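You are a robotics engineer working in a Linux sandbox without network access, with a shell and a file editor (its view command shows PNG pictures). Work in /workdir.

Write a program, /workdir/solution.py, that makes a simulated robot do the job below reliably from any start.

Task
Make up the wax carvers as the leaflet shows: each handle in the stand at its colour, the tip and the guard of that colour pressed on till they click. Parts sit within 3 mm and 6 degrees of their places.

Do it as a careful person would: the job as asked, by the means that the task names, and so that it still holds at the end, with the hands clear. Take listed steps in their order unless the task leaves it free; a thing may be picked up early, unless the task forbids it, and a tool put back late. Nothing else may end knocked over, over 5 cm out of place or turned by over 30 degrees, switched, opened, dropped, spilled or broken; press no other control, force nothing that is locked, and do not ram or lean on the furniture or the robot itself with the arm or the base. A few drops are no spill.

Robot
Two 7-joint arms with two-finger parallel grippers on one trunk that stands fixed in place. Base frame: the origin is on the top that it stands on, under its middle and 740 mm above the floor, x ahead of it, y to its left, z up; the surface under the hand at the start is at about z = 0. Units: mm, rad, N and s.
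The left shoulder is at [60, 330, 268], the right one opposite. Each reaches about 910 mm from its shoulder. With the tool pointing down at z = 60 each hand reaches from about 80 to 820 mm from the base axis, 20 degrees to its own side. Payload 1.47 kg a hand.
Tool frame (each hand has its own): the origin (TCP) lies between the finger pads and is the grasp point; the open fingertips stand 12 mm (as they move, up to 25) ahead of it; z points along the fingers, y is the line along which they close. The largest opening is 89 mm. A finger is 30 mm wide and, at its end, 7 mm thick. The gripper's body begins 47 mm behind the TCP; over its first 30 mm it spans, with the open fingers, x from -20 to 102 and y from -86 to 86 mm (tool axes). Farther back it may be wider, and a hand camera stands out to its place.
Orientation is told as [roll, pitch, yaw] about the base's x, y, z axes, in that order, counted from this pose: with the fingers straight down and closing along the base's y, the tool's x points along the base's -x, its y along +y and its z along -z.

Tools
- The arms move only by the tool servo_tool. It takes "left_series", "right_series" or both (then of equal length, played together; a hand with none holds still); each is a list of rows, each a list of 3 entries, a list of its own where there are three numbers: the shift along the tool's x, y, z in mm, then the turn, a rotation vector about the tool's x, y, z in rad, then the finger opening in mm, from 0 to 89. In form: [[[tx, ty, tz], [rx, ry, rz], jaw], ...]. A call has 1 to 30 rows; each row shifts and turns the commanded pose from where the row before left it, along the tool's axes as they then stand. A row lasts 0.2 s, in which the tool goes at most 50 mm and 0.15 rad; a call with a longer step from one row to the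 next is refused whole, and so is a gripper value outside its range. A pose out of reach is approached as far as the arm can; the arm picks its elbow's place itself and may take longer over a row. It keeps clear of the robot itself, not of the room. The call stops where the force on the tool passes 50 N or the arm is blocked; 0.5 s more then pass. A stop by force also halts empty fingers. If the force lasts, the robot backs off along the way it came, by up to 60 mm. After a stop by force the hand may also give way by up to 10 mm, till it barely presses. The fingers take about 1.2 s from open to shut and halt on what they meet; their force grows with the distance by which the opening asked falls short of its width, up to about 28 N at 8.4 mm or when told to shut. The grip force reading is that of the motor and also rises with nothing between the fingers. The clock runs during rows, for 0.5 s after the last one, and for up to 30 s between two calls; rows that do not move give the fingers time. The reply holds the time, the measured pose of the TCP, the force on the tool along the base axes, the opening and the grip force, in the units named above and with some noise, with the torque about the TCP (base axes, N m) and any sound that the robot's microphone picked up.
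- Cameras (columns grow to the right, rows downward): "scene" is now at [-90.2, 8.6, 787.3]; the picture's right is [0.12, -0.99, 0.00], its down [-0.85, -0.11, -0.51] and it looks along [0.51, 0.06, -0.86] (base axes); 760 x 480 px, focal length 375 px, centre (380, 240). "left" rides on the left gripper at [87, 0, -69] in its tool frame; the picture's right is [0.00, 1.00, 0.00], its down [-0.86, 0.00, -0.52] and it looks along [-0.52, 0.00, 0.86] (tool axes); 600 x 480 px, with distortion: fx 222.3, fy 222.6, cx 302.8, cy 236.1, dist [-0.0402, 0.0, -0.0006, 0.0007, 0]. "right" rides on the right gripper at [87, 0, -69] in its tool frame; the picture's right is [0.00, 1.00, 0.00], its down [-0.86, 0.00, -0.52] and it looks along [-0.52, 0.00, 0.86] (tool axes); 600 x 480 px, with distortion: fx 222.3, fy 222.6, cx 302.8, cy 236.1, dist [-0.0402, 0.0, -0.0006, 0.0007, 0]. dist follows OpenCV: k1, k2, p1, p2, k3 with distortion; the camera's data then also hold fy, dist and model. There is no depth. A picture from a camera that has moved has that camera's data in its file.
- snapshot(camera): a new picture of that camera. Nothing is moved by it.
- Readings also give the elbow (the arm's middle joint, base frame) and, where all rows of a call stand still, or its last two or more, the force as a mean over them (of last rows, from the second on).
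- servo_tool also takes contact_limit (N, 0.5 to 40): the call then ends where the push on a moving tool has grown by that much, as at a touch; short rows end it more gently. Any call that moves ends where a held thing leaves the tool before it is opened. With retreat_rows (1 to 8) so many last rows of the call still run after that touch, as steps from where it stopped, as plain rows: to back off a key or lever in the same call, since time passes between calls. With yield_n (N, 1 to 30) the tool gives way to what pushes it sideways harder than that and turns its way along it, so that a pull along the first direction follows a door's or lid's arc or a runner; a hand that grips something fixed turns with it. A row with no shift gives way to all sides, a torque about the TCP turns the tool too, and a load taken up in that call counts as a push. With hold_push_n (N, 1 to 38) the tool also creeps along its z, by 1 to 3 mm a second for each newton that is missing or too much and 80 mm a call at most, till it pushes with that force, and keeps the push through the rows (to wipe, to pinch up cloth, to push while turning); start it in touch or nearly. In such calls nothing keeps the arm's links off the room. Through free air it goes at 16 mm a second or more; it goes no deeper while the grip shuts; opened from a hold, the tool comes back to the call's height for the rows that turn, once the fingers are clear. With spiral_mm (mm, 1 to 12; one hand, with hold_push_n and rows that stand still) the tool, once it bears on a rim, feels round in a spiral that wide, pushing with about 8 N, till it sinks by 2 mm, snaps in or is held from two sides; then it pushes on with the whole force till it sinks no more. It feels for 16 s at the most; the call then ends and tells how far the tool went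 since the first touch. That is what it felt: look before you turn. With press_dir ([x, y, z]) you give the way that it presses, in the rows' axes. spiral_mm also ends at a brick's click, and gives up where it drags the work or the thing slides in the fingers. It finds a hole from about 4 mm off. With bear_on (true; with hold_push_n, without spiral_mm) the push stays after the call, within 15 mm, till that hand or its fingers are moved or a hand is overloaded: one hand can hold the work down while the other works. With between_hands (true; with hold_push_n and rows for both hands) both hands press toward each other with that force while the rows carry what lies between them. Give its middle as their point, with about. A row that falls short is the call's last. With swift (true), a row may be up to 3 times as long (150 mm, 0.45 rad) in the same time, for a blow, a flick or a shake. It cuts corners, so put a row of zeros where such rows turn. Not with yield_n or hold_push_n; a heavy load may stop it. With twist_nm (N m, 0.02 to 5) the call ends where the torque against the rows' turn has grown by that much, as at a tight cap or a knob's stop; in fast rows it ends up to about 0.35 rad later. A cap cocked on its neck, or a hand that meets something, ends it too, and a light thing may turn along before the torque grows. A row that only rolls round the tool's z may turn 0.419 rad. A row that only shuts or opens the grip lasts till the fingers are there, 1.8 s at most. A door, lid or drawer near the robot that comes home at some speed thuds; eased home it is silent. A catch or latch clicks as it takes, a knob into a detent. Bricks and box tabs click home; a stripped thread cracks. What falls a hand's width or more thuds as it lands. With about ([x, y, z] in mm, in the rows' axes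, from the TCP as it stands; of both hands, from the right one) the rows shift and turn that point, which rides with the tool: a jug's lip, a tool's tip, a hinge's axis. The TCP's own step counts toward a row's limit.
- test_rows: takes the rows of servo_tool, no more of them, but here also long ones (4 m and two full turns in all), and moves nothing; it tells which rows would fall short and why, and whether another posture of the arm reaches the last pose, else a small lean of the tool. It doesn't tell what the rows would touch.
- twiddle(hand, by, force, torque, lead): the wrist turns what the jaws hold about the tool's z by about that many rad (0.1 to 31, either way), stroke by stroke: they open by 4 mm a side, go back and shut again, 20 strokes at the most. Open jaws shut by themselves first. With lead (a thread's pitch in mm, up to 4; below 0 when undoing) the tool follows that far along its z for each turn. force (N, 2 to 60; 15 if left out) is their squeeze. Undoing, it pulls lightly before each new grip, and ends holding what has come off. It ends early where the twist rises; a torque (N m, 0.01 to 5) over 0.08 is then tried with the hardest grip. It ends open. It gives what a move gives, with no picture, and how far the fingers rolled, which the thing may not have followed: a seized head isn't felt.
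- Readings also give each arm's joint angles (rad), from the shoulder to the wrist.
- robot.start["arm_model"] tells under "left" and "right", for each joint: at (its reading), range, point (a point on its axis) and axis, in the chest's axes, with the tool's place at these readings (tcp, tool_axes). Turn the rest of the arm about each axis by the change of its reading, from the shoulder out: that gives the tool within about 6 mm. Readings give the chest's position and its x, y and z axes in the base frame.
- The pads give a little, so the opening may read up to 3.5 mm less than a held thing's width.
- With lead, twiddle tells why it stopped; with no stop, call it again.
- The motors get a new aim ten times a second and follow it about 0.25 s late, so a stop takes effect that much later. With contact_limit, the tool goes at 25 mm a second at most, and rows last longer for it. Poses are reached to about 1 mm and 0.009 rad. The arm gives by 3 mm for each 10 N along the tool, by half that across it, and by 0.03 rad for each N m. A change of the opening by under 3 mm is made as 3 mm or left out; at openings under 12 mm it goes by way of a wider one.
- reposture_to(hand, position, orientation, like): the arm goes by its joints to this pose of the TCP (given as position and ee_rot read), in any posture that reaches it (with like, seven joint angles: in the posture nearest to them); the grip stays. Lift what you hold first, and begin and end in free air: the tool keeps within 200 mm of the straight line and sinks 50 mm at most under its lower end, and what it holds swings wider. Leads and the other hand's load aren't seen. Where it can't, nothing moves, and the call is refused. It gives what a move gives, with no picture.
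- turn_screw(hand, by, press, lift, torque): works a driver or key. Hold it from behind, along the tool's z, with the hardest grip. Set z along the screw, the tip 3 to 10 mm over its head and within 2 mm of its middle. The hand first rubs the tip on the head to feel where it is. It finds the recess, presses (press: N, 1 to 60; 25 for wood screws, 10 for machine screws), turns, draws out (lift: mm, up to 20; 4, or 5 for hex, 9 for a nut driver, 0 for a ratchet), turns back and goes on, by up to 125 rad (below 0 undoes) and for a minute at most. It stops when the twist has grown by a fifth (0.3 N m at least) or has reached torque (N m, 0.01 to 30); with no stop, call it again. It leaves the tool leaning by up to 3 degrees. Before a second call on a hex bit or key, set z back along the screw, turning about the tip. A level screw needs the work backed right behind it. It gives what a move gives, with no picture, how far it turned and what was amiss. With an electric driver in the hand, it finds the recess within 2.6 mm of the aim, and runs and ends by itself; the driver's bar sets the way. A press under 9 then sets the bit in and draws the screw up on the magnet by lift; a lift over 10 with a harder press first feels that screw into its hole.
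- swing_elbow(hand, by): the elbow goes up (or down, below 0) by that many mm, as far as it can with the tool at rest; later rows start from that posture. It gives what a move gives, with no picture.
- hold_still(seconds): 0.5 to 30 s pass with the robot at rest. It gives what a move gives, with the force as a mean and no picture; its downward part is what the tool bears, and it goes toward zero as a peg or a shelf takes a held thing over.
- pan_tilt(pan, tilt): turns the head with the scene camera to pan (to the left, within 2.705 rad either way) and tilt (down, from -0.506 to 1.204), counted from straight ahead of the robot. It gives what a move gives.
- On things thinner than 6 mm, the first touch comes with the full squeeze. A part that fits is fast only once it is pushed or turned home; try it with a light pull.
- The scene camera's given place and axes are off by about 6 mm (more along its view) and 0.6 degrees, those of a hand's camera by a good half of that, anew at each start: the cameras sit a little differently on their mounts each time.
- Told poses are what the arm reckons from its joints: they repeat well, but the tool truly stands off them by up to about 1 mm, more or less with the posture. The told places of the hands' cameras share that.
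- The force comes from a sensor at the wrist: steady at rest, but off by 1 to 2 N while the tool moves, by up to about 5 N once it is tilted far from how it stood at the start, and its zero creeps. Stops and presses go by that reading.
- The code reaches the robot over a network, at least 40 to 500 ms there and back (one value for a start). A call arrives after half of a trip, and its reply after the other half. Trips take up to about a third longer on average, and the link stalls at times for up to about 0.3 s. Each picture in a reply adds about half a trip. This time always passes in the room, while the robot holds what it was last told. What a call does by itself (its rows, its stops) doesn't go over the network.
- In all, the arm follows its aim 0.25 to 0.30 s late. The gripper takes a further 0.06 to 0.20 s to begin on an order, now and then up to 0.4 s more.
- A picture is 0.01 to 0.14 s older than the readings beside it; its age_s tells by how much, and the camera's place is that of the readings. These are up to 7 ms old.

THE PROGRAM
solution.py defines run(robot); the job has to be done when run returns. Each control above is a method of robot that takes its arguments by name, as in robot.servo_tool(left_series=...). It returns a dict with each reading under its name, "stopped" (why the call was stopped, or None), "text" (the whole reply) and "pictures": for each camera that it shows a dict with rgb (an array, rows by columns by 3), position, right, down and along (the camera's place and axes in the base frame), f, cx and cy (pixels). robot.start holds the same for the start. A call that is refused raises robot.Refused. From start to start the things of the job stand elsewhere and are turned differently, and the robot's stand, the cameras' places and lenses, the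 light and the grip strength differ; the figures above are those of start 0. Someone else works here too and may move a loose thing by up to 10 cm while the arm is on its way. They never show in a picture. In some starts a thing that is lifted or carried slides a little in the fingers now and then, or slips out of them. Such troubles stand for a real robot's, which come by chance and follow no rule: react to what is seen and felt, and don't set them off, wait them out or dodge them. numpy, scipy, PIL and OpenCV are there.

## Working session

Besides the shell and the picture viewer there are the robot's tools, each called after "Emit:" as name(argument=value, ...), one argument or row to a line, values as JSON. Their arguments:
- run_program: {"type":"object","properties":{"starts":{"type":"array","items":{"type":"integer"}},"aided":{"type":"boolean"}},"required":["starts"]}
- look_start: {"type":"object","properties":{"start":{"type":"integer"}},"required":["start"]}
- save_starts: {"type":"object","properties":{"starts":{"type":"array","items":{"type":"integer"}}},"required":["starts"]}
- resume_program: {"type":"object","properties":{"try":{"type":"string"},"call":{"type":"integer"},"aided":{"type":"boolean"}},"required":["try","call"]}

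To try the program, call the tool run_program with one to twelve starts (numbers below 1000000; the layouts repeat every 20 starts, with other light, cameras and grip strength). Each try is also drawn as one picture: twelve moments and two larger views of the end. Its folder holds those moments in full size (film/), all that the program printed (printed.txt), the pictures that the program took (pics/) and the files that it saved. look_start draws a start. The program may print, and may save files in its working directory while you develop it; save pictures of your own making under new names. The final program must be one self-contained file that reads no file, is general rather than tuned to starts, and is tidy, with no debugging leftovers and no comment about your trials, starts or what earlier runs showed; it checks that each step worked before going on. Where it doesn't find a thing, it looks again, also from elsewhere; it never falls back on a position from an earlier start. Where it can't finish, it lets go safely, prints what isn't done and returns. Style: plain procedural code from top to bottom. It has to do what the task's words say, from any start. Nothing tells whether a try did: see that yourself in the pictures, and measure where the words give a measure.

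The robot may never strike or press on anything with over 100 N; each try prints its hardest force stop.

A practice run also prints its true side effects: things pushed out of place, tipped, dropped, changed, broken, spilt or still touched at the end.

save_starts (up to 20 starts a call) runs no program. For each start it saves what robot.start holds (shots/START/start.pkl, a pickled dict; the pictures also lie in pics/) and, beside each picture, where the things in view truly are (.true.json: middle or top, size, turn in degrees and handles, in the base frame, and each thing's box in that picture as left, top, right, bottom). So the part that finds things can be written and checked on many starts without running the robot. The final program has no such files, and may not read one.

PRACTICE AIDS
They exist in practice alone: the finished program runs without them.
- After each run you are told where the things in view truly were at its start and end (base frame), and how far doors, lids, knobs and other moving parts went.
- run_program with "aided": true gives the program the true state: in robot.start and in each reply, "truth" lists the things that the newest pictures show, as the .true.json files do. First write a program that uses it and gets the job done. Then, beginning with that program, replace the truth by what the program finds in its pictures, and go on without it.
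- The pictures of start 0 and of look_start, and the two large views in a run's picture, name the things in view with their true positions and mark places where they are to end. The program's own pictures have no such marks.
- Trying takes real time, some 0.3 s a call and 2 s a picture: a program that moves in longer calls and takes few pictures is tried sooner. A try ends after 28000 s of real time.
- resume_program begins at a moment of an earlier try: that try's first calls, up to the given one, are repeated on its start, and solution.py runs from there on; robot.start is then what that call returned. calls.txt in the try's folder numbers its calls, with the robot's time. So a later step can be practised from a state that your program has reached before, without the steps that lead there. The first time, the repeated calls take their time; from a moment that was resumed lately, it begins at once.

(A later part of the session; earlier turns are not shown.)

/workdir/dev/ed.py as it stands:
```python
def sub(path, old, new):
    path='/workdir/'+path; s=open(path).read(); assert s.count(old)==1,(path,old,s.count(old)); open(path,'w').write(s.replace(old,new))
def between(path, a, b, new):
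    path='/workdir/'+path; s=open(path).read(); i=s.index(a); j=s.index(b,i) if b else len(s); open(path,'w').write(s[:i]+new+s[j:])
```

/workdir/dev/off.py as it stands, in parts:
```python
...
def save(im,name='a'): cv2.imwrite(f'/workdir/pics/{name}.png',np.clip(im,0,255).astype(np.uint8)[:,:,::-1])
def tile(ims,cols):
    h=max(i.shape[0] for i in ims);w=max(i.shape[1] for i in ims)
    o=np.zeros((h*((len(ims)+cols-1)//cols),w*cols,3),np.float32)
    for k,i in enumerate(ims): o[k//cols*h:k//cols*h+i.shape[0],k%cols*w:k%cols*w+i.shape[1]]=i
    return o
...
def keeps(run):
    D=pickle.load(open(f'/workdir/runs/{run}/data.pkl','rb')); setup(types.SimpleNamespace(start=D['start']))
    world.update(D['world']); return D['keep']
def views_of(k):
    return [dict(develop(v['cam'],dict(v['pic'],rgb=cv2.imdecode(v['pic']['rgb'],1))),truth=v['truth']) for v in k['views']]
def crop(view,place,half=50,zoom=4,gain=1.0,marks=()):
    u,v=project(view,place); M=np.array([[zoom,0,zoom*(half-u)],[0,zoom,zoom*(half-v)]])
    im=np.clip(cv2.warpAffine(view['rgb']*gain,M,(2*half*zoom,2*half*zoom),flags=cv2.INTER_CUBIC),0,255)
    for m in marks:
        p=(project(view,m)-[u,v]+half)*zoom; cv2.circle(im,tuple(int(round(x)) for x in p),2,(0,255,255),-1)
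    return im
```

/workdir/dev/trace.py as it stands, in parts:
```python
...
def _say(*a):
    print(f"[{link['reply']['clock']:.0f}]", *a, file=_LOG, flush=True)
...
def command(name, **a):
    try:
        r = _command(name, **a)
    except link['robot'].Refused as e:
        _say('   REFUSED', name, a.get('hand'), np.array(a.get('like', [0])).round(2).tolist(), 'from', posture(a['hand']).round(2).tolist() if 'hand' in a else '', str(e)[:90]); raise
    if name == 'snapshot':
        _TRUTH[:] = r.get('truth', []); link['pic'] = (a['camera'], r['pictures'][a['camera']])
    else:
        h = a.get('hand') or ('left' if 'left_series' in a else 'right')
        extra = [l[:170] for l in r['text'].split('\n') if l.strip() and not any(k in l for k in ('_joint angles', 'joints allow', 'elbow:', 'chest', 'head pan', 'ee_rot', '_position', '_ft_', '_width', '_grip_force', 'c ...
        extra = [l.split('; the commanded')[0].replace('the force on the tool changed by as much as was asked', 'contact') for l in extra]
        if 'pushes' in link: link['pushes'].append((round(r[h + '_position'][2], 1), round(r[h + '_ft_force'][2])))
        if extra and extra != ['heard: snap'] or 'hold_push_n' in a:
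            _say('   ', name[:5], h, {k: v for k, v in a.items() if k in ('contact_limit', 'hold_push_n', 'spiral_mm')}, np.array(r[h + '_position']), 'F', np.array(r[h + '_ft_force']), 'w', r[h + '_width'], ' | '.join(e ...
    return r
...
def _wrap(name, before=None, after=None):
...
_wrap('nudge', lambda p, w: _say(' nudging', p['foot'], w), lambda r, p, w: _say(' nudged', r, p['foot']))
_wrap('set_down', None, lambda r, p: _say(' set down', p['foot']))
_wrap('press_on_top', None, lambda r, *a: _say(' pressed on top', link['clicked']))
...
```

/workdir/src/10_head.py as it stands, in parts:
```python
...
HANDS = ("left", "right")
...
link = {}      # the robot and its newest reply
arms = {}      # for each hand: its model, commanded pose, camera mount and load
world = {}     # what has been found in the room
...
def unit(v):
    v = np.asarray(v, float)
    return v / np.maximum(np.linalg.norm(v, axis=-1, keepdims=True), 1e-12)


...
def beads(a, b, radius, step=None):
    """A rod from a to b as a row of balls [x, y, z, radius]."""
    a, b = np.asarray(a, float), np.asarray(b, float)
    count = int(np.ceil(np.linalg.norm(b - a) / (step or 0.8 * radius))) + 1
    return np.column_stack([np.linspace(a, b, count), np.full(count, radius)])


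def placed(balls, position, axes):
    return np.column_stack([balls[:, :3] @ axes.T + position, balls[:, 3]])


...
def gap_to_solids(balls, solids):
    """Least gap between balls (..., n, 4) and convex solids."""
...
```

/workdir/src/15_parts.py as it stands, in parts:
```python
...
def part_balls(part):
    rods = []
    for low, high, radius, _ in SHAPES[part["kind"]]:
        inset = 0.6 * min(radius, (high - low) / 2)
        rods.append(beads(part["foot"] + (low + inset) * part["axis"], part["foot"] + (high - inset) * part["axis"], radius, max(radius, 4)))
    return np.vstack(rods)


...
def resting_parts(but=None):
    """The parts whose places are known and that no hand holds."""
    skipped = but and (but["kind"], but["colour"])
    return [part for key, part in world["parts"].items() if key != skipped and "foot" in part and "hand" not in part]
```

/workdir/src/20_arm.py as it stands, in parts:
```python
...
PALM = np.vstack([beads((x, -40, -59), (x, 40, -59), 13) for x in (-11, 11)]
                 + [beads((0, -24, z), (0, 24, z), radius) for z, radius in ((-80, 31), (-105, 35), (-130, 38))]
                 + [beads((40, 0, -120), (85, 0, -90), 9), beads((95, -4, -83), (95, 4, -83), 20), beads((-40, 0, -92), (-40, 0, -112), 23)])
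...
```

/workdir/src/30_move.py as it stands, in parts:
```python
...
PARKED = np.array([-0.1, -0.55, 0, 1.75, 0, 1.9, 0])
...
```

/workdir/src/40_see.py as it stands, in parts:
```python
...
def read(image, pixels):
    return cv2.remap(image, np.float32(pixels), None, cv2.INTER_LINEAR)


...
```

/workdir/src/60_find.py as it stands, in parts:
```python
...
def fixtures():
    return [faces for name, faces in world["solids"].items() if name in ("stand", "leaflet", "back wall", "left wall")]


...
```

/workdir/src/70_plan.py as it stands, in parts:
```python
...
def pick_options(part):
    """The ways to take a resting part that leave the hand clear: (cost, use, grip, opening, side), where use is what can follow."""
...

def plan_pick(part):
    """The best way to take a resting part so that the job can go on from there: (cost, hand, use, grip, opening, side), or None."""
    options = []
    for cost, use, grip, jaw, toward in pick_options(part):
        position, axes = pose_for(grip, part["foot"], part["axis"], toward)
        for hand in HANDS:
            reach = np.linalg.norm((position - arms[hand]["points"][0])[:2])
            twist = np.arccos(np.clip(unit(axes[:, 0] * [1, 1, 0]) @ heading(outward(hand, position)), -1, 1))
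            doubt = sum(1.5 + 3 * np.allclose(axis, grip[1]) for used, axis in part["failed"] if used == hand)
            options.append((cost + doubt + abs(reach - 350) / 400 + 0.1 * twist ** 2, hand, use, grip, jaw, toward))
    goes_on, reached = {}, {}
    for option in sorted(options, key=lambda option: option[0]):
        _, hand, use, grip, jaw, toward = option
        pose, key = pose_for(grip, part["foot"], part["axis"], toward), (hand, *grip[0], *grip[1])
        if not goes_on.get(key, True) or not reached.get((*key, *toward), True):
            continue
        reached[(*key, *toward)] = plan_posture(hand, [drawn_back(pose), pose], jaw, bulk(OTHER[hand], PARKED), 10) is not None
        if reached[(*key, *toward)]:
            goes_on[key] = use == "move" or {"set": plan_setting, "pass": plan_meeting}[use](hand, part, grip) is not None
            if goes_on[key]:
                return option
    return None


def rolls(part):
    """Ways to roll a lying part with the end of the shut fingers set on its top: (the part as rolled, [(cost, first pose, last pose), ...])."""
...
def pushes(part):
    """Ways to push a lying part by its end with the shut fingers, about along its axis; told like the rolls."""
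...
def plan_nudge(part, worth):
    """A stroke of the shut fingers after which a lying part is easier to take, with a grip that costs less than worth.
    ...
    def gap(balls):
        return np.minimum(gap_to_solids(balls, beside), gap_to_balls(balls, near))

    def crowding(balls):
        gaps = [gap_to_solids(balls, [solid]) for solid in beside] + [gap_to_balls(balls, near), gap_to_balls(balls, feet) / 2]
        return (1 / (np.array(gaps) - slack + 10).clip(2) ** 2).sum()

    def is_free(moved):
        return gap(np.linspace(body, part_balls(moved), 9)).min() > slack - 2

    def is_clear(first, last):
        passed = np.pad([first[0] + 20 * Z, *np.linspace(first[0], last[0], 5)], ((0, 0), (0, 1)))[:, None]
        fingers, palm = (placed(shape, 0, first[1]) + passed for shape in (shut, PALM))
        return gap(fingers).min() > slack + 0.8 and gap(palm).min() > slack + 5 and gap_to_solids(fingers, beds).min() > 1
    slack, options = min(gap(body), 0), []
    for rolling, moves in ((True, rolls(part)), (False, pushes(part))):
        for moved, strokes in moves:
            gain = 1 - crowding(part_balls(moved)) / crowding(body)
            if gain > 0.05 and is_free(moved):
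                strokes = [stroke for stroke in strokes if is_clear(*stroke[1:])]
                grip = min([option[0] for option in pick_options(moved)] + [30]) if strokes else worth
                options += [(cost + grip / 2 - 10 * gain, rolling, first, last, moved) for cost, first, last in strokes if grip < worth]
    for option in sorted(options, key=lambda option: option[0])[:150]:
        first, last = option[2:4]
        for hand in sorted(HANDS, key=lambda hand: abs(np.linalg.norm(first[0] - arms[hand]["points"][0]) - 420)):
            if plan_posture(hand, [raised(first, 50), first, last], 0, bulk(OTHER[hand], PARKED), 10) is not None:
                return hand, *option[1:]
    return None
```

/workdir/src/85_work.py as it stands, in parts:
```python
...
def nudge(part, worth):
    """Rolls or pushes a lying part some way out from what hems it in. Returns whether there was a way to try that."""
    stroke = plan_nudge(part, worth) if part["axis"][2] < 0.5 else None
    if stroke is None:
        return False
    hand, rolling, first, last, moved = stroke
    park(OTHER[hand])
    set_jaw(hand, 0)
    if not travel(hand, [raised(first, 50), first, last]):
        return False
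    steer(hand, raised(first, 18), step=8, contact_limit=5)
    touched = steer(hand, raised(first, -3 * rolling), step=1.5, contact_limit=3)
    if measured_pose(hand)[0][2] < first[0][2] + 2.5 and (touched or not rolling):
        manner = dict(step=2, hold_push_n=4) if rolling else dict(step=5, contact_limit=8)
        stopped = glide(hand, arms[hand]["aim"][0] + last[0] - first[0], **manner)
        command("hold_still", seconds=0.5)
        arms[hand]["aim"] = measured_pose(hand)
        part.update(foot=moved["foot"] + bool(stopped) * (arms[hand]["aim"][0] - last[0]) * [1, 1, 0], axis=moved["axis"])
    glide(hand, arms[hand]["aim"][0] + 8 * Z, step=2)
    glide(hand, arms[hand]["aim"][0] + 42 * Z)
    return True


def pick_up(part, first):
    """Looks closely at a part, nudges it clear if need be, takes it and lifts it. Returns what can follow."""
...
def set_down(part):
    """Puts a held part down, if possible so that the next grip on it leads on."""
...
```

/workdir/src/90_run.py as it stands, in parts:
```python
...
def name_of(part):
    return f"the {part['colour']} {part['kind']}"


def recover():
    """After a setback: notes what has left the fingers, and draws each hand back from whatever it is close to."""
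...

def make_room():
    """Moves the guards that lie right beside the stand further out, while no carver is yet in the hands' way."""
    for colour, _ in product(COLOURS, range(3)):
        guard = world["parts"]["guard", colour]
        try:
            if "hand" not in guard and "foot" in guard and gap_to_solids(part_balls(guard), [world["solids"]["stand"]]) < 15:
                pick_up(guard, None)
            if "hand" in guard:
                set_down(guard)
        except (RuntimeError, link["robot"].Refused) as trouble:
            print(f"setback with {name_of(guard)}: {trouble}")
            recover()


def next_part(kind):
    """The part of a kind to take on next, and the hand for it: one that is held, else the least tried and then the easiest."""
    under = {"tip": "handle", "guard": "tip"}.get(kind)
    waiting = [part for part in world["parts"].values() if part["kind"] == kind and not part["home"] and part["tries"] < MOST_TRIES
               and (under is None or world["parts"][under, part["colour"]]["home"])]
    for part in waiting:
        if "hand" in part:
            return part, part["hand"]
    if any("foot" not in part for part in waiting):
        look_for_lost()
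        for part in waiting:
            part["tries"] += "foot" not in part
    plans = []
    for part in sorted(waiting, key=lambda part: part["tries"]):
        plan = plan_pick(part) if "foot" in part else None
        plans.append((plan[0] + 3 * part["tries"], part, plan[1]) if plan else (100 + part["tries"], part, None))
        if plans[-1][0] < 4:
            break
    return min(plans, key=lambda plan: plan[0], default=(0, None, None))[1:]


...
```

Emit:
run_program(
  starts=[116,136,106,109,110,112,117],
)

```text
start 116: the program ran to its end; ended at 1122 s after 713 calls; force stops 1, the hardest at 56 N; side effects: none; picture: runs/032_start116/film.png
truly, at the start (base frame, mm): needle carver handle middle [282.0, 191.0, 23.0], turned -57.0 degrees; spoon carver handle middle [223.0, 282.0, 23.0], turned -57.0 degrees; ball carver handle middle [302.0, 161.0, 23.0], turned -57.0 degrees; hook carver handle middle [243.0, 253.0, 23.0], turned -57.0 degrees; loop carver handle middle [263.0, 222.0, 23.0], turned -57.0 degrees; needle tip middle [194.0, -362.0, 36.0], turned -87.0 degrees; tip guard middle [266.0, -86.0, 8.0], turned 96.0 degrees; spoon tip middle [198.0, -442.0, 36.0], turned -87.0 degrees; tip guard middle [361.0, -383.0, 8.0], turned 84.0 degrees; ball tip middle [190.0, -282.0, 34.0], turned -87.0 degrees; tip guard middle [240.0, -172.0, 8.0], turned -168.0 degrees; hook tip middle [196.0, -402.0, 36.0], turned -87.0 degrees; tip guard middle [265.0, -279.0, 44.0], turned -103.0 degrees; loop tip middle [192.0, -322.0, 36.0], turned -87.0 degrees; tip guard middle [350.0, -141.0, 8.0], turned 8.0 degrees; carver set leaflet middle [493.0, -50.0, 133.0], turned -93.0 degrees
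truly, at the end (base frame, mm): needle carver handle middle [195.0, 46.0, 59.0], turned 11.0 degrees; spoon carver handle middle [195.0, -2.0, 59.0], turned -10.0 degrees; ball carver handle middle [195.0, -50.0, 59.0], turned 12.0 degrees; hook carver handle middle [195.0, -98.0, 59.0], turned -11.0 degrees; loop carver handle middle [195.0, -146.0, 59.0], turned -8.0 degrees; needle tip middle [195.0, 46.0, 123.0], turned -27.0 degrees; tip guard middle [195.0, 46.0, 125.0], turned 157.0 degrees; spoon tip middle [195.0, -2.0, 123.0], turned -43.0 degrees; tip guard middle [195.0, -2.0, 125.0], turned 93.0 degrees; ball tip middle [195.0, -51.0, 122.0], turned 18.0 degrees; tip guard middle [195.0, -50.0, 125.0], turned -23.0 degrees; hook tip middle [195.0, -98.0, 123.0], turned -12.0 degrees; tip guard middle [195.0, -98.0, 125.0], turned -118.0 degrees; loop tip middle [195.0, -146.0, 123.0], turned -57.0 degrees; tip guard middle [195.0, -146.0, 125.0], turned 21.0 degrees
setback with the red guard: there is no room to take it
setback with the red guard: there is no room to take it
setback with the red guard: there is no room to take it
setback with the red guard: the right arm was stopped (right hand): the held thing left the tool; the commanded pose is now the measured one
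all five carvers are made up

start 136: the program ran to its end; ended at 989 s after 664 calls; force stops 0; side effects: none; picture: runs/032_start136/film.png
truly, at the start (base frame, mm): needle carver handle middle [282.0, 191.0, 23.0], turned -57.0 degrees; spoon carver handle middle [223.0, 282.0, 23.0], turned -57.0 degrees; ball carver handle middle [302.0, 161.0, 23.0], turned -57.0 degrees; hook carver handle middle [243.0, 253.0, 23.0], turned -57.0 degrees; loop carver handle middle [263.0, 222.0, 23.0], turned -57.0 degrees; needle tip middle [194.0, -362.0, 36.0], turned -87.0 degrees; tip guard middle [266.0, -86.0, 8.0], turned 96.0 degrees; spoon tip middle [198.0, -442.0, 36.0], turned -87.0 degrees; tip guard middle [361.0, -383.0, 8.0], turned 84.0 degrees; ball tip middle [190.0, -282.0, 34.0], turned -87.0 degrees; tip guard middle [240.0, -172.0, 8.0], turned -168.0 degrees; hook tip middle [196.0, -402.0, 36.0], turned -87.0 degrees; tip guard middle [265.0, -279.0, 44.0], turned -103.0 degrees; loop tip middle [192.0, -322.0, 36.0], turned -87.0 degrees; tip guard middle [350.0, -141.0, 8.0], turned 8.0 degrees; carver set leaflet middle [493.0, -50.0, 133.0], turned -93.0 degrees
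truly, at the end (base frame, mm): needle carver handle middle [195.0, 46.0, 59.0], turned 11.0 degrees; spoon carver handle middle [195.0, -1.0, 59.0], turned 11.0 degrees; ball carver handle middle [195.0, -50.0, 59.0], turned 7.0 degrees; hook carver handle middle [195.0, -98.0, 59.0], turned 12.0 degrees; loop carver handle middle [195.0, -146.0, 59.0], turned 10.0 degrees; needle tip middle [194.0, 46.0, 123.0], turned -27.0 degrees; tip guard middle [195.0, 46.0, 125.0], turned 158.0 degrees; spoon tip middle [195.0, -1.0, 123.0], turned -42.0 degrees; tip guard middle [195.0, -1.0, 125.0], turned 90.0 degrees; ball tip middle [195.0, -50.0, 121.0], turned 17.0 degrees; tip guard middle [195.0, -50.0, 125.0], turned -158.0 degrees; hook tip middle [195.0, -98.0, 123.0], turned -13.0 degrees; tip guard middle [195.0, -98.0, 125.0], turned -119.0 degrees; loop tip middle [195.0, -146.0, 123.0], turned -42.0 degrees; tip guard middle [195.0, -146.0, 125.0], turned 18.0 degrees
setback with the yellow guard: the fingers didn't get hold of it
all five carvers are made up

start 106: the program ran to its end; ended at 1226 s after 664 calls; force stops 0; side effects: none; picture: runs/032_start106/film.png
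truly, at the start (base frame, mm): needle carver handle middle [205.0, 221.0, 23.0], turned -113.0 degrees; spoon carver handle middle [248.0, 320.0, 23.0], turned -113.0 degrees; ball carver handle middle [191.0, 188.0, 23.0], turned -113.0 degrees; hook carver handle middle [234.0, 288.0, 23.0], turned -113.0 degrees; loop carver handle middle [219.0, 254.0, 23.0], turned -113.0 degrees; needle tip middle [158.0, -284.0, 36.0], turned -92.0 degrees; tip guard middle [307.0, -190.0, 8.0], turned 111.0 degrees; spoon tip middle [156.0, -364.0, 36.0], turned -92.0 degrees; tip guard middle [344.0, -307.0, 8.0], turned 33.0 degrees; ball tip middle [161.0, -204.0, 34.0], turned -92.0 degrees; tip guard middle [186.0, -318.0, 8.0], turned -3.0 degrees; hook tip middle [157.0, -324.0, 36.0], turned -92.0 degrees; tip guard middle [286.0, -396.0, 8.0], turned -23.0 degrees; loop tip middle [160.0, -244.0, 36.0], turned -92.0 degrees; tip guard middle [279.0, -109.0, 8.0], turned -159.0 degrees; carver set leaflet middle [462.0, -9.0, 133.0], turned -93.0 degrees
truly, at the end (base frame, mm): needle carver handle middle [145.0, 96.0, 59.0], turned -11.0 degrees; spoon carver handle middle [145.0, 48.0, 59.0], turned -8.0 degrees; ball carver handle middle [145.0, 0.0, 59.0], turned -179.0 degrees; hook carver handle middle [144.0, -48.0, 59.0], turned -11.0 degrees; loop carver handle middle [145.0, -96.0, 59.0], turned -9.0 degrees; tip guard middle [145.0, 96.0, 125.0], turned -80.0 degrees; spoon tip middle [145.0, 48.0, 123.0], turned -50.0 degrees; tip guard middle [145.0, 47.0, 125.0], turned -158.0 degrees; ball tip middle [145.0, 0.0, 121.0], turned -167.0 degrees; tip guard middle [145.0, 0.0, 125.0], turned -158.0 degrees; hook tip middle [144.0, -48.0, 123.0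], turned -92.0 degrees; tip guard middle [144.0, -48.0, 125.0], turned 68.0 degrees; loop tip middle [145.0, -96.0, 123.0], turned -3.0 degrees; tip guard middle [145.0, -96.0, 125.0], turned -89.0 degrees
setback with the purple guard: the left arm was stopped (left hand): the held thing left the tool; the commanded pose is now the measured one
all five carvers are made up

start 109: the program ran to its end; ended at 951 s after 612 calls; force stops 0; side effects: none; picture: runs/032_start109/film.png
truly, at the start (base frame, mm): needle carver handle middle [306.0, 172.0, 23.0], turned -95.0 degrees; spoon carver handle middle [315.0, 279.0, 23.0], turned -95.0 degrees; ball carver handle middle [302.0, 136.0, 23.0], turned -95.0 degrees; hook carver handle middle [312.0, 244.0, 23.0], turned -95.0 degrees; loop carver handle middle [309.0, 207.0, 23.0], turned -95.0 degrees; needle tip middle [152.0, -255.0, 36.0], turned -85.0 degrees; tip guard middle [381.0, -236.0, 8.0], turned 127.0 degrees; spoon tip middle [159.0, -335.0, 36.0], turned -85.0 degrees; tip guard middle [389.0, -312.0, 8.0], turned 126.0 degrees; ball tip middle [145.0, -175.0, 34.0], turned -85.0 degrees; tip guard middle [260.0, -284.0, 20.0], turned 9.0 degrees; hook tip middle [156.0, -295.0, 36.0], turned -85.0 degrees; tip guard middle [319.0, -423.0, 8.0], turned -58.0 degrees; loop tip middle [149.0, -215.0, 36.0], turned -85.0 degrees; tip guard middle [359.0, -152.0, 8.0], turned -97.0 degrees; carver set leaflet middle [503.0, 80.0, 133.0], turned -85.0 degrees
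truly, at the end (base frame, mm): needle carver handle middle [195.0, 96.0, 59.0], turned 5.0 degrees; spoon carver handle middle [195.0, 48.0, 59.0], turned 8.0 degrees; ball carver handle middle [195.0, 1.0, 59.0], turned 7.0 degrees; hook carver handle middle [195.0, -48.0, 59.0], turned 5.0 degrees; loop carver handle middle [195.0, -96.0, 59.0], turned 8.0 degrees; tip guard middle [195.0, 96.0, 125.0], turned 90.0 degrees; spoon tip middle [195.0, 48.0, 123.0], turned -83.0 degrees; tip guard middle [195.0, 48.0, 125.0], turned 90.0 degrees; ball tip middle [195.0, 0.0, 121.0], turned 80.0 degrees; tip guard middle [195.0, 0.0, 125.0], turned 180.0 degrees; hook tip middle [195.0, -48.0, 123.0], turned -101.0 degrees; tip guard middle [195.0, -48.0, 125.0], turned -113.0 degrees; loop tip middle [194.0, -96.0, 124.0], turned -12.0 degrees; tip guard middle [195.0, -96.0, 125.0], turned 89.0 degrees
setback with the blue guard: it is no longer where it was
all five carvers are made up

start 110: the program ran to its end; ended at 1014 s after 570 calls; force stops 0; side effects: none; picture: runs/032_start110/film.png
truly, at the start (base frame, mm): needle carver handle middle [401.0, 325.0, 23.0], turned -65.0 degrees; spoon carver handle middle [355.0, 423.0, 23.0], turned -65.0 degrees; ball carver handle middle [417.0, 293.0, 23.0], turned -65.0 degrees; hook carver handle middle [370.0, 391.0, 23.0], turned -65.0 degrees; loop carver handle middle [386.0, 358.0, 23.0], turned -65.0 degrees; needle tip middle [231.0, -214.0, 36.0], turned -54.0 degrees; tip guard middle [495.0, -187.0, 8.0], turned -23.0 degrees; spoon tip middle [279.0, -278.0, 36.0], turned -54.0 degrees; tip guard middle [346.0, -188.0, 8.0], turned -156.0 degrees; ball tip middle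 [184.0, -149.0, 34.0], turned -54.0 degrees; tip guard middle [475.0, -229.0, 8.0], turned -123.0 degrees; hook tip middle [255.0, -246.0, 36.0], turned -54.0 degrees; tip guard middle [457.0, -343.0, 8.0], turned 14.0 degrees; loop tip middle [208.0, -182.0, 36.0], turned -54.0 degrees; tip guard middle [477.0, -151.0, 8.0], turned -15.0 degrees; guard board middle [393.0, -151.0, 14.0], turned -83.0 degrees
truly, at the end (base frame, mm): needle carver handle middle [295.0, 146.0, 59.0], turned 3.0 degrees; spoon carver handle middle [295.0, 98.0, 59.0], turned -10.0 degrees; ball carver handle middle [295.0, 50.0, 59.0], turned 9.0 degrees; hook carver handle middle [295.0, 2.0, 59.0], turned -11.0 degrees; loop carver handle middle [295.0, -46.0, 59.0], turned 14.0 degrees; tip guard middle [295.0, 146.0, 125.0], turned -67.0 degrees; spoon tip middle [294.0, 98.0, 123.0], turned -70.0 degrees; tip guard middle [295.0, 98.0, 125.0], turned 73.0 degrees; ball tip middle [295.0, 50.0, 121.0], turned 9.0 degrees; tip guard middle [295.0, 50.0, 125.0], turned -69.0 degrees; hook tip middle [295.0, 2.0, 123.0], turned -24.0 degrees; tip guard middle [295.0, 2.0, 125.0], turned -93.0 degrees; loop tip middle [295.0, -46.0, 123.0], turned -110.0 degrees; tip guard middle [295.0, -46.0, 125.0], turned 75.0 degrees
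all five carvers are made up

start 112: the program ran to its end; ended at 910 s after 573 calls; force stops 0; side effects: none; picture: runs/032_start112/film.png
truly, at the start (base frame, mm): needle carver handle middle [257.0, 300.0, 23.0], turned -57.0 degrees; spoon carver handle middle [197.0, 390.0, 23.0], turned -57.0 degrees; ball carver handle middle [276.0, 270.0, 23.0], turned -57.0 degrees; hook carver handle middle [216.0, 361.0, 23.0], turned -57.0 degrees; loop carver handle middle [237.0, 330.0, 23.0], turned -57.0 degrees; needle tip middle [238.0, -143.0, 36.0], turned -66.0 degrees; tip guard middle [423.0, -216.0, 8.0], turned 62.0 degrees; spoon tip middle [271.0, -216.0, 36.0], turned -66.0 degrees; tip guard middle [377.0, -319.0, 44.0], turned -78.0 degrees; ball tip middle [205.0, -70.0, 34.0], turned -66.0 degrees; tip guard middle [427.0, -261.0, 8.0], turned -50.0 degrees; hook tip middle [254.0, -179.0, 36.0], turned -66.0 degrees; tip guard middle [424.0, -335.0, 8.0], turned 30.0 degrees; loop tip middle [221.0, -106.0, 36.0], turned -66.0 degrees; tip guard middle [405.0, -58.0, 8.0], turned 64.0 degrees; carver set leaflet middle [578.0, 146.0, 133.0], turned -79.0 degrees
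truly, at the end (base frame, mm): needle carver handle middle [295.0, 146.0, 59.0], turned 9.0 degrees; spoon carver handle middle [295.0, 98.0, 59.0], turned -79.0 degrees; ball carver handle middle [295.0, 50.0, 59.0], turned 14.0 degrees; hook carver handle middle [295.0, 2.0, 59.0], turned 4.0 degrees; loop carver handle middle [295.0, -46.0, 59.0], turned 7.0 degrees; tip guard middle [295.0, 146.0, 125.0], turned -90.0 degrees; tip guard middle [295.0, 98.0, 125.0], turned -76.0 degrees; ball tip middle [294.0, 50.0, 121.0], turned -23.0 degrees; tip guard middle [295.0, 50.0, 125.0], turned 68.0 degrees; hook tip middle [295.0, 2.0, 123.0], turned -156.0 degrees; tip guard middle [295.0, 2.0, 125.0], turned -158.0 degrees; loop tip middle [295.0, -46.0, 123.0], turned -140.0 degrees; tip guard middle [295.0, -46.0, 125.0], turned -88.0 degrees
all five carvers are made up

start 117: the program ran to its end; ended at 1097 s after 633 calls; force stops 0; side effects: none; picture: runs/032_start117/film.png
truly, at the start (base frame, mm): needle carver handle middle [305.0, 314.0, 23.0], turned -104.0 degrees; spoon carver handle middle [331.0, 418.0, 23.0], turned -104.0 degrees; ball carver handle middle [296.0, 279.0, 23.0], turned -104.0 degrees; hook carver handle middle [323.0, 384.0, 23.0], turned -104.0 degrees; loop carver handle middle [314.0, 349.0, 23.0], turned -104.0 degrees; needle tip middle [189.0, -195.0, 36.0], turned -58.0 degrees; tip guard middle [481.0, -191.0, 8.0], turned 145.0 degrees; spoon tip middle [231.0, -263.0, 36.0], turned -58.0 degrees; tip guard middle [468.0, -249.0, 8.0], turned 61.0 degrees; ball tip middle [147.0, -127.0, 34.0], turned -58.0 degrees; tip guard middle [444.0, -243.0, 8.0], turned -31.0 degrees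; hook tip middle [210.0, -229.0, 36.0], turned -58.0 degrees; tip guard middle [432.0, -350.0, 8.0], turned -23.0 degrees; loop tip middle [168.0, -161.0, 36.0], turned -58.0 degrees; tip guard middle [463.0, -94.0, 8.0], turned 113.0 degrees; guard board middle [392.0, -237.0, 14.0], turned -84.0 degrees
truly, at the end (base frame, mm): needle carver handle middle [295.0, 146.0, 59.0], turned 11.0 degrees; spoon carver handle middle [295.0, 98.0, 59.0], turned 12.0 degrees; ball carver handle middle [295.0, 50.0, 59.0], turned 11.0 degrees; hook carver handle middle [295.0, 2.0, 59.0], turned 8.0 degrees; loop carver handle middle [295.0, -46.0, 59.0], turned 11.0 degrees; tip guard middle [295.0, 146.0, 125.0], turned 67.0 degrees; spoon tip middle [295.0, 98.0, 123.0], turned 17.0 degrees; tip guard middle [295.0, 98.0, 125.0], turned -112.0 degrees; ball tip middle [294.0, 50.0, 121.0], turned 2.0 degrees; tip guard middle [295.0, 50.0, 125.0], turned -67.0 degrees; hook tip middle [294.0, 2.0, 123.0], turned 3.0 degrees; tip guard middle [294.0, 2.0, 125.0], turned -22.0 degrees; loop tip middle [295.0, -46.0, 124.0], turned 33.0 degrees; tip guard middle [295.0, -46.0, 125.0], turned -67.0 degrees
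all five carvers are made up
```

```bash
cd /workdir && for d in runs/032_start*; do echo $d $(grep -o "surveyed rss [0-9]*" $d/log.txt) $(tail -n1 $d/log.txt); done; sed -n 2,45p runs/032_start116/log.txt | cut -c1-230; echo ......; grep -E -A9 "== the red guard" runs/032_start116/log.txt | cut -c1-200 | head -50; echo; sed -n 2,16p runs/032_start136/log.txt | cut -c1-200
```

```text
runs/032_start106 surveyed rss 298 [1226] cpu 100 rss 298
runs/032_start109 surveyed rss 297 [951] cpu 83 rss 297
runs/032_start110 surveyed rss 298 [1014] cpu 71 rss 298
runs/032_start112 surveyed rss 297 [910] cpu 72 rss 297
runs/032_start116 surveyed rss 298 [1122] cpu 96 rss 298
runs/032_start117 surveyed rss 298 [1097] cpu 86 rss 298
runs/032_start136 surveyed rss 297 [989] cpu 88 rss 297
[99]  refresh [ 233.4 -141.5    8. ] [0.21, -0.98, 0.0] 0.6 
[99]  nudging [ 233.4 -141.5    8. ] inf
[112]     servo right {'contact_limit': 3} [ 246.8 -156.    39.1] F [-0.2 -0.2  0.8] w 0.0 stopped in row 14 (right hand): contact
[114]     servo right {'hold_push_n': 4} [ 255.8 -154.2   39.8] F [ 0.4 -0.3  2.7] w 0.0 
[117]  nudged True [ 237.8 -140.6    8. ]
[122]  refresh [ 239.2 -140.2    8. ] [0.2, -0.98, 0.0] 0.63 
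[122]  nudging [ 239.2 -140.2    8. ] inf
[136]     servo right {'contact_limit': 8} [ 241.8 -202.6   28.1] F [-0.2  0.   0.2] w 0.0 stops so far: 1, the hardest at 56 N | stopped in row 4 (right hand): the force on the tool passed its limit at 56 N (the readings are from
[137]     hold_ right {} [ 241.8 -202.6   28.3] F [-0.1  0.1  0.4] w 0.0 stops so far: 1, the hardest at 56 N
[138]     servo right {} [ 241.9 -202.3   36.1] F [-0.2 -0.2  0.1] w 0.0 stops so far: 1, the hardest at 56 N
[139]     servo right {} [ 241.6 -202.4   78.2] F [-0.1 -0.2  0.3] w 0.0 stops so far: 1, the hardest at 56 N
[139]  nudged True [ 241.4 -130.1    8. ]
[142]     repos right {} [ 244.2 -124.2  132.5] F [-0.4 -0.8  0.4] w 0.0 stops so far: 1, the hardest at 56 N
[144]     repos right {} [ 267.3 -147.   132.6] F [-0.4 -0.1  0.4] w 0.0 stops so far: 1, the hardest at 56 N
[144]  refresh [ 241.5 -133.9    8. ] [0.23, -0.97, 0.0] 0.56 
[144]  nudging [ 241.5 -133.9    8. ] inf
[144]  nudged False [ 241.5 -133.9    8. ]
[144]   !! pick_up there is no room to take it
[147]     hold_ right {} [ 267.1 -147.   132.9] F [0.  0.1 0.2] w 0.0 stops so far: 1, the hardest at 56 N
[148]     servo right {} [ 267.1 -147.   132.8] F [-0.1  0.   0.3] w 22.0 stops so far: 1, the hardest at 56 N
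[151]     repos right {} [ 245.1 -128.3  132.5] F [-0.2 -0.9  0.3] w 22.0 stops so far: 1, the hardest at 56 N
[153]     repos right {} [ 267.5 -151.3  132.5] F [-0.3  0.   0.3] w 22.0 stops so far: 1, the hardest at 56 N
[153]  refresh [ 240.1 -134.7    8. ] [0.27, -0.96, 0.0] 0.58 
[153]  nudging [ 240.1 -134.7    8. ] inf
[153]  nudged False [ 240.1 -134.7    8. ]
[153]   !! pick_up there is no room to take it
[156]     hold_ right {} [ 267.6 -151.   132.8] F [-0.1 -0.1  0.3] w 22.0 stops so far: 1, the hardest at 56 N
[158]     servo right {} [ 267.6 -151.   132.7] F [-0.1  0.   0.2] w 28.0 stops so far: 1, the hardest at 56 N
[160]     repos right {} [ 245.1 -128.5  132.6] F [-0.5 -0.7  0.4] w 28.0 stops so far: 1, the hardest at 56 N
[162]     repos right {} [ 267.1 -151.6  132.3] F [-0.1 -0.2  0.4] w 28.0 stops so far: 1, the hardest at 56 N
[162]  refresh [ 240.9 -134.2    8. ] [0.23, -0.97, 0.0] 0.6 
[162]  nudging [ 240.9 -134.2    8. ] inf
[162]  nudged False [ 240.9 -134.2    8. ]
[162]   !! pick_up there is no room to take it
[165]     hold_ right {} [ 267.  -151.5  132.6] F [-0.2 -0.1  0.5] w 28.0 stops so far: 1, the hardest at 56 N
[166]     servo right {} [ 266.9 -151.5  132.5] F [-0.2  0.   0.4] w 33.9 stops so far: 1, the hardest at 56 N
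[168]     repos right {} [251.9 -94.3  92.2] F [-0.4 -0.9  0.4] w 33.9 stops so far: 1, the hardest at 56 N
[171]     repos right {} [244.1 -88.4  92.2] F [-0.3 -0.2  0.4] w 33.9 stops so far: 1, the hardest at 56 N
[171]  refresh [234.4 -89.4   8. ] [0.99, 0.11, 0.0] 0.59 
[173]     servo right {} [244.  -88.   92.1] F [-0.2 -0.2  0.4] w 30.8 stops so far: 1, the hardest at 56 N
[174]     repos right {} [246.  -88.3  96.2] F [-0.2 -0.1  0.2] w 30.8 stops so far: 1, the hardest at 56 N
[176]     servo right {} [245.5 -88.4  77. ] F [-0.3 -0.4  0.2] w 30.8 stops so far: 1, the hardest at 56 N
[178]     servo right {'contact_limit': 7} [245.8 -87.2  34.5] F [-0.2 -0.2  0.4] w 30.8 stops so far: 1, the hardest at 56 N
[180]     servo right {'contact_limit': 6} [245.5 -87.9  26.1] F [-0.2  0.   0.4] w 30.8 stops so far: 1, the hardest at 56 N
......
[909] == the red guard try 1 None
[911]     repos left {} [326.9 356.9 498. ] F [0.3 0.  0.2] w 31.8 stops so far: 1, the hardest at 56 N
[914]     repos right {} [266.3 -97.8 181.4] F [-1.2 -0.6  1.1] w 31.5 stops so far: 1, the hardest at 56 N
[916]     repos right {} [ 266.4 -151.2  132.8] F [-0.9 -0.3  1. ] w 31.5 stops so far: 1, the hardest at 56 N
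[916]  refresh [ 240.4 -134.     8. ] [0.24, -0.97, 0.0] 0.58 
[916]  nudging [ 240.4 -134.     8. ] inf
[921]     repos right {} [ 327.2 -356.7  498.3] F [-0.6 -0.4  0.6] w 31.5 stops so far: 1, the hardest at 56 N
[922]     servo left {} [327.2 356.5 497.7] F [0.3 0.1 0.3] w 0.0 stops so far: 1, the hardest at 56 N
[925]     repos left {} [460.1  76.9 351.4] F [0.2 0.3 0.2] w 0.0 stops so far: 1, the hardest at 56 N
[928]     repos left {} [ 242.4 -212.7   77.1] F [0.2 0.3 0.3] w 0.0 stops so far: 1, the hardest at 56 N
--
[982] == the red guard try 2 left
[984]     repos left {} [293.7  11.9  92.4] F [0.2 0.4 0.5] w 25.9 stops so far: 1, the hardest at 56 N
[986]     repos left {} [302.   18.   92.2] F [0.2 0.7 0. ] w 25.9 stops so far: 1, the hardest at 56 N
[986]  refresh [292.1  23.7   8. ] [0.61, -0.8, 0.0] 0.65 
[988]     servo left {} [302.2  18.3  92.1] F [0.2 0.3 0.3] w 31.8 stops so far: 1, the hardest at 56 N
[990]     repos left {} [298.8  15.3  96.1] F [0.3 0.3 0.1] w 31.8 stops so far: 1, the hardest at 56 N
[991]     servo left {} [298.8  13.7  76.8] F [0.3 0.4 0.2] w 31.8 stops so far: 1, the hardest at 56 N
[994]     servo left {'contact_limit': 7} [299.   15.2  34.3] F [0.  0.4 0.3] w 31.8 stops so far: 1, the hardest at 56 N
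[995]     servo left {'contact_limit': 6} [299.2  14.3  26.6] F [0.2 0.4 0.3] w 31.8 stops so far: 1, the hardest at 56 N
[997]     servo left {} [299.2  14.2  26.6] F [0.2 0.3 0.3] w 14.7 stops so far: 1, the hardest at 56 N
--
[1037] == the red guard try 3 right
[1040]     repos left {} [272.5 106.5 358.5] F [0.2 0.3 0. ] w 31.8 stops so far: 1, the hardest at 56 N
[1042]     repos left {} [327.9 355.4 498.3] F [0.  0.2 0.2] w 31.8 stops so far: 1, the hardest at 56 N
[1044]     repos right {} [ 354.7 -111.9  374.1] F [-1.  -0.2  0.9] w 22.0 stops so far: 1, the hardest at 56 N
[1046]     repos right {} [132.5  71.  224.5] F [-1.1 -0.8  0.4] w 22.0 stops so far: 1, the hardest at 56 N
[1049]     repos right {} [137.    7.2 131.7] F [-1.  -0.2  0.8] w 22.0 stops so far: 1, the hardest at 56 N
[1049]  refresh [145.1  17.4  52. ] [0.99, 0.14, 0.0] 0.51 
[1051]     servo right {} [137.    7.5 131.8] F [-1.  -0.3  0.8] w 31.8 stops so far: 1, the hardest at 56 N
[1053]     repos right {} [131.1  15.4 139.6] F [-1.1 -0.5  0.5] w 31.8 stops so far: 1, the hardest at 56 N
[1054]     servo right {} [138.3  16.9 121.2] F [-1.  -0.5  0.7] w 31.8 stops so far: 1, the hardest at 56 N

[97]  refresh [ 234.1 -141.5    8. ] [0.19, -0.98, 0.0] 0.59 
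[97]  nudging [ 234.1 -141.5    8. ] inf
[109]     servo right {'contact_limit': 3} [ 248.1 -155.3   39.5] F [0.2 0.6 0.1] w 0.0 stopped in row 14 (right hand): contact
[111]     servo right {'hold_push_n': 4} [ 256.6 -153.7   40.3] F [0.6 0.3 2.2] w 0.0 
[114]  nudged True [ 238.6 -140.7    8. ]
[118]  refresh [ 241.6 -140.3    8. ] [0.21, -0.98, 0.0] 0.57 
[118]  nudging [ 241.6 -140.3    8. ] inf
[133]     servo right {'contact_limit': 8} [ 249.1 -176.4   26.7] F [ 0.6  0.1 -0.5] w 0.0 stopped in row 8 (right hand): contact
[137]  nudged True [ 248.  -103.9    8. ]
[141]  refresh [ 256.5 -108.2    8. ] [0.13, -0.99, 0.0] 0.53 
[141]  nudging [ 256.5 -108.2    8. ] 21.1032332982886
[141]  nudged False [ 256.5 -108.2    8. ]
[156]  picked right move foot [12.3  0.  30. ] pitch -70.0 w 15.2
[159]    REFUSED reposture_to right [2.72, 0.22, -1.68, 2.65, 0.79, 0.24, -0.59] from [1.29, -0.3, -0.44, 2.59, 0.55, 0.21, -1.12] it found no way there; nothing moved
[160]    REFUSED reposture_to right [2.72, 0.22, -1.68, 2.65, 0.79, 0.24, -0.59] from [1.29, -0.3, -0.44, 2.59, 0.55, 0.21, -1.12] it found no way there; nothing moved
```

```bash
cd /workdir && sed -i "s/'chest', 'head pan',/'chest', 'head pan', 'stops so far',/" dev/trace.py && grep "passed its limit" runs/032_start116/log.txt | head -1 | cut -c1-420; cat > dev/x11.py <<'EOF'
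exec(open('/workdir/dev/off.py').read())
K=keeps('032_start116'); R=[k for k in K if k['tag']=='refresh']
for h in HANDS: arms[h]['holes']=K[0]['holes'][h]; link['reply'][h+'_joint angles']=PARKED.copy()
for q in world['parts'].values():
    first=next(k['part'] for k in R if (k['part']['kind'],k['part']['colour'])==(q['kind'],q['colour'])); q.update(first)
p=world['parts']['guard','red']; p['failed']=[]
print(world['boards']['guard board'],world['boards']['tip block'])
for foot,axis in (((233.4,-141.5,8),(0.21,-0.98,0)),((239.2,-140.2,8),(0.2,-0.98,0)),((241.5,-133.9,8),(0.23,-0.97,0))):
    p.update(foot=np.array(foot),axis=unit(axis)); r=plan_nudge(p,99)
    print(foot, r and (r[0],r[1],r[2][0],'z',r[2][1][:,2],'x',r[2][1][:,0],r[3][0]))
ims=[]
for k in R[:3]:
    for v in views_of(k): ims.append(crop(v,np.array([245,-170,8.]),80,3,1.2))
save(tile([ims[i] for i in (0,2,4,1,3,5)],3))
EOF
python3 dev/x11.py; grep -n " 13[0-9]\.[0-9] s" runs/032_start116/calls.txt
```

```text
[136]     servo right {'contact_limit': 8} [ 241.8 -202.6   28.1] F [-0.2  0.   0.2] w 0.0 stops so far: 1, the hardest at 56 N | stopped in row 4 (right hand): the force on the tool passed its limit at 56 N (the readings are from after the stop)
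{'kind': 'guard board', 'foot': array([ 282.8 , -201.26,    0.  ]), 'axis': array([0.23, 0.97, 0.  ]), 'match': np.float64(0.5244964649741248)} {'kind': 'tip block', 'foot': array([ 194.  , -361.75,    0.  ]), 'axis': array([-0.05,  1.  ,  0.  ]), 'match': np.float64(0.4938427317037917)}
(233.4, -141.5, 8) ('right', True, array([ 246.74, -156.03,   41.  ]), 'z', array([ 0.,  0., -1.]), 'x', array([0.98, 0.21, 0.  ]), array([ 255.54, -154.14,   41.  ]))
(239.2, -140.2, 8) None
(241.5, -133.9, 8) None
67:67 130.8 s servo_tool
68:68 134.1 s servo_tool
69:69 135.6 s servo_tool
70:70 136.7 s hold_still
71:71 138.2 s servo_tool
72:72 139.2 s servo_tool
```

View /workdir/pics/a.png

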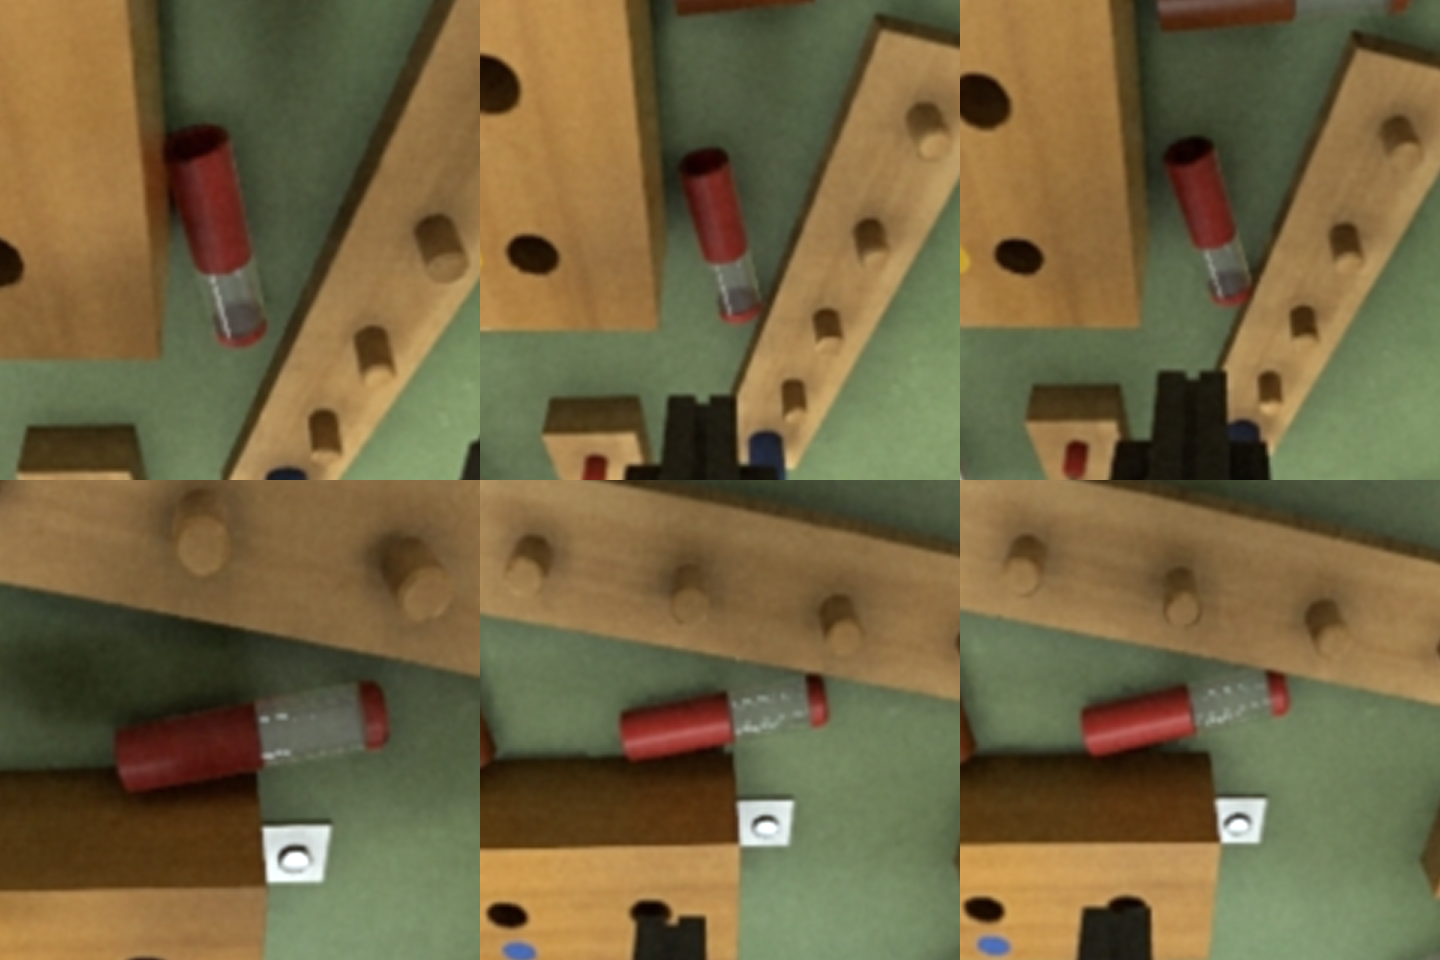

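```bash
cd /workdir && python3 - <<'EOF'
exec(open('/workdir/dev/ed.py').read())
between('src/70_plan.py','    def is_clear(first, last):','    for option in sorted(options, key=lambda option: option[0])[:150]:','''    def is_clear(first, last, margin):
        passed = np.pad(np.vstack([first[0] + 20 * Z, beads(first[0], last[0], 8)[:, :3]]), ((0, 0), (0, 1)))[:, None]
        fingers, palm = (placed(shape, 0, first[1]) + passed for shape in (shut, PALM))
        return (gap_to_solids(fingers, beds).min() > 1 and gap_to_solids(fingers, fixed).min() > margin
                and gap(fingers).min() > slack + 0.8 and gap(palm).min() > slack + 5)
    slack, options = min(gap(body), 0), []
    fixed = [solid for solid in beside if any(solid is fixture for fixture in fixtures())]
    for rolling, moves in ((True, rolls(part)), (False, pushes(part))):
        for moved, strokes in moves:
            gain = 1 - crowding(part_balls(moved)) / crowding(body)
            if gain > 0.05 and is_free(moved):
                strokes = [stroke for stroke in strokes if is_clear(*stroke[1:], slack if rolling else 3)]
                grip = grip_cost(moved) if strokes else worth
                options += [(cost + grip / 2 - 10 * gain, rolling, first, last, moved) for cost, first, last in strokes if grip < worth]
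''')
sub('src/70_plan.py','''def plan_pick(part):''','''def grip_cost(part):
    """How awkward it is to take a resting part, the arms' reach aside."""
    return min([option[0] for option in pick_options(part)] + [30])


def plan_pick(part):''')
sub('src/85_work.py','dict(step=5, contact_limit=8)\n','dict(step=2.5, contact_limit=8)\n')
between('src/90_run.py','def make_room():','def next_part(','''def make_room():
    """Moves the guards that lie right beside the stand further out, the easiest first, while no carver is yet in the hands' way."""
    for _ in range(4):
        close = [part for part in resting_parts() if part["kind"] == "guard" and gap_to_solids(part_balls(part), [world["solids"]["stand"]]) < 15]
        guard = min(close, key=grip_cost, default=None)
        if guard is None:
            return
        try:
            pick_up(guard, None)
        except (RuntimeError, link["robot"].Refused) as trouble:
            print(f"setback with {name_of(guard)}: {trouble}")
            recover()
        if "hand" in guard:
            set_down(guard)


''')
sub('dev/trace.py',"_wrap('set_down',","_wrap('plan_nudge', None, lambda r, p, w: r and _say(' stroke', r[0], 'roll' if r[1] else 'push', r[2][0], r[3][0], 'z', r[2][1][:, 2].round(2).tolist(), 'x', r[2][1][:, 0].round(2).tolist()))\n_wrap('set_down',")
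EOF
python3 dev/lint.py; cat > dev/x10.py <<'EOF'
exec(open('/workdir/dev/off.py').read())
K=keeps('032_start116'); R=[k for k in K if k['tag']=='refresh']
for h in HANDS: arms[h]['holes']=K[0]['holes'][h]; link['reply'][h+'_joint angles']=PARKED.copy()
for q in world['parts'].values():
    first=next(k['part'] for k in R if (k['part']['kind'],k['part']['colour'])==(q['kind'],q['colour'])); q.update(first)
p=world['parts']['guard','red']; p['failed']=[]; world['parts']['guard','brown'].pop('foot')
for foot,axis in (((233.4,-141.5,8),(0.21,-0.98,0)),((234.1,-141.5,8),(0.19,-0.98,0)),((239.2,-140.2,8),(0.2,-0.98,0)),((241.5,-133.9,8),(0.23,-0.97,0)),((241.1,-111.2,8),(0.2,-0.98,0))):
    p.update(foot=np.array(foot),axis=unit(axis)); print('--')
    for i in range(4):
        t0=time.time(); o=plan_pick(p); print(p['foot'],o and (round(o[0],1),o[1],o[2],o[3][0],o[4]))
        if o and o[0]<14: break
        r=plan_nudge(p,o[0]-2 if o else 99)
        if r is None: print('no nudge'); break
        print('  nudge',r[0],r[1],r[2][0],r[2][1][:,2],r[2][1][:,0],r[3][0],round(time.time()-t0)); p.update(r[4])
EOF
python3 dev/x10.py
```

```text
unused globals ['run']
long lines []
blank runs []
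--
[ 233.4 -141.5    8. ] None
  nudge right False [ 244.1  -222.48   27.2 ] [-0.24  0.05 -0.97] [0.19 0.98 0.  ] [ 263.63 -120.33   27.2 ] 4
[252.18 -43.28   8.  ] (np.float64(12.7), 'right', 'move', array([35.35,  0.  , 36.41]), 26)
--
[ 234.1 -141.5    8. ] None
  nudge right False [ 243.21 -222.67   27.2 ] [-0.24  0.05 -0.97] [ 0.21  0.98 -0.  ] [ 264.74 -120.92   27.2 ] 4
[254.8  -43.67   8.  ] (np.float64(12.1), 'right', 'move', array([35.35,  0.  , 36.41]), 26)
--
[ 239.2 -140.2    8. ] None
  nudge right False [ 244.73 -216.87   28.77] [-0.31 -0.33 -0.89] [-0.94  0.24  0.24] [ 265.26 -114.92   28.77] 3
[258.94 -42.17   8.  ] (np.float64(3.7), 'right', 'pass', array([ 5.28,  0.  , 25.46]), 22)
--
[ 241.5 -133.9    8. ] None
no nudge
--
[ 241.1 -111.2    8. ] None
  nudge right False [ 251.01 -192.28   27.2 ] [-0.24  0.05 -0.97] [0.2  0.98 0.  ] [271.54 -90.32  27.2 ] 3
[260.84 -13.17   8.  ] (np.float64(3.0), 'right', 'pass', array([12. ,  0. , 18.5]), 26)
```

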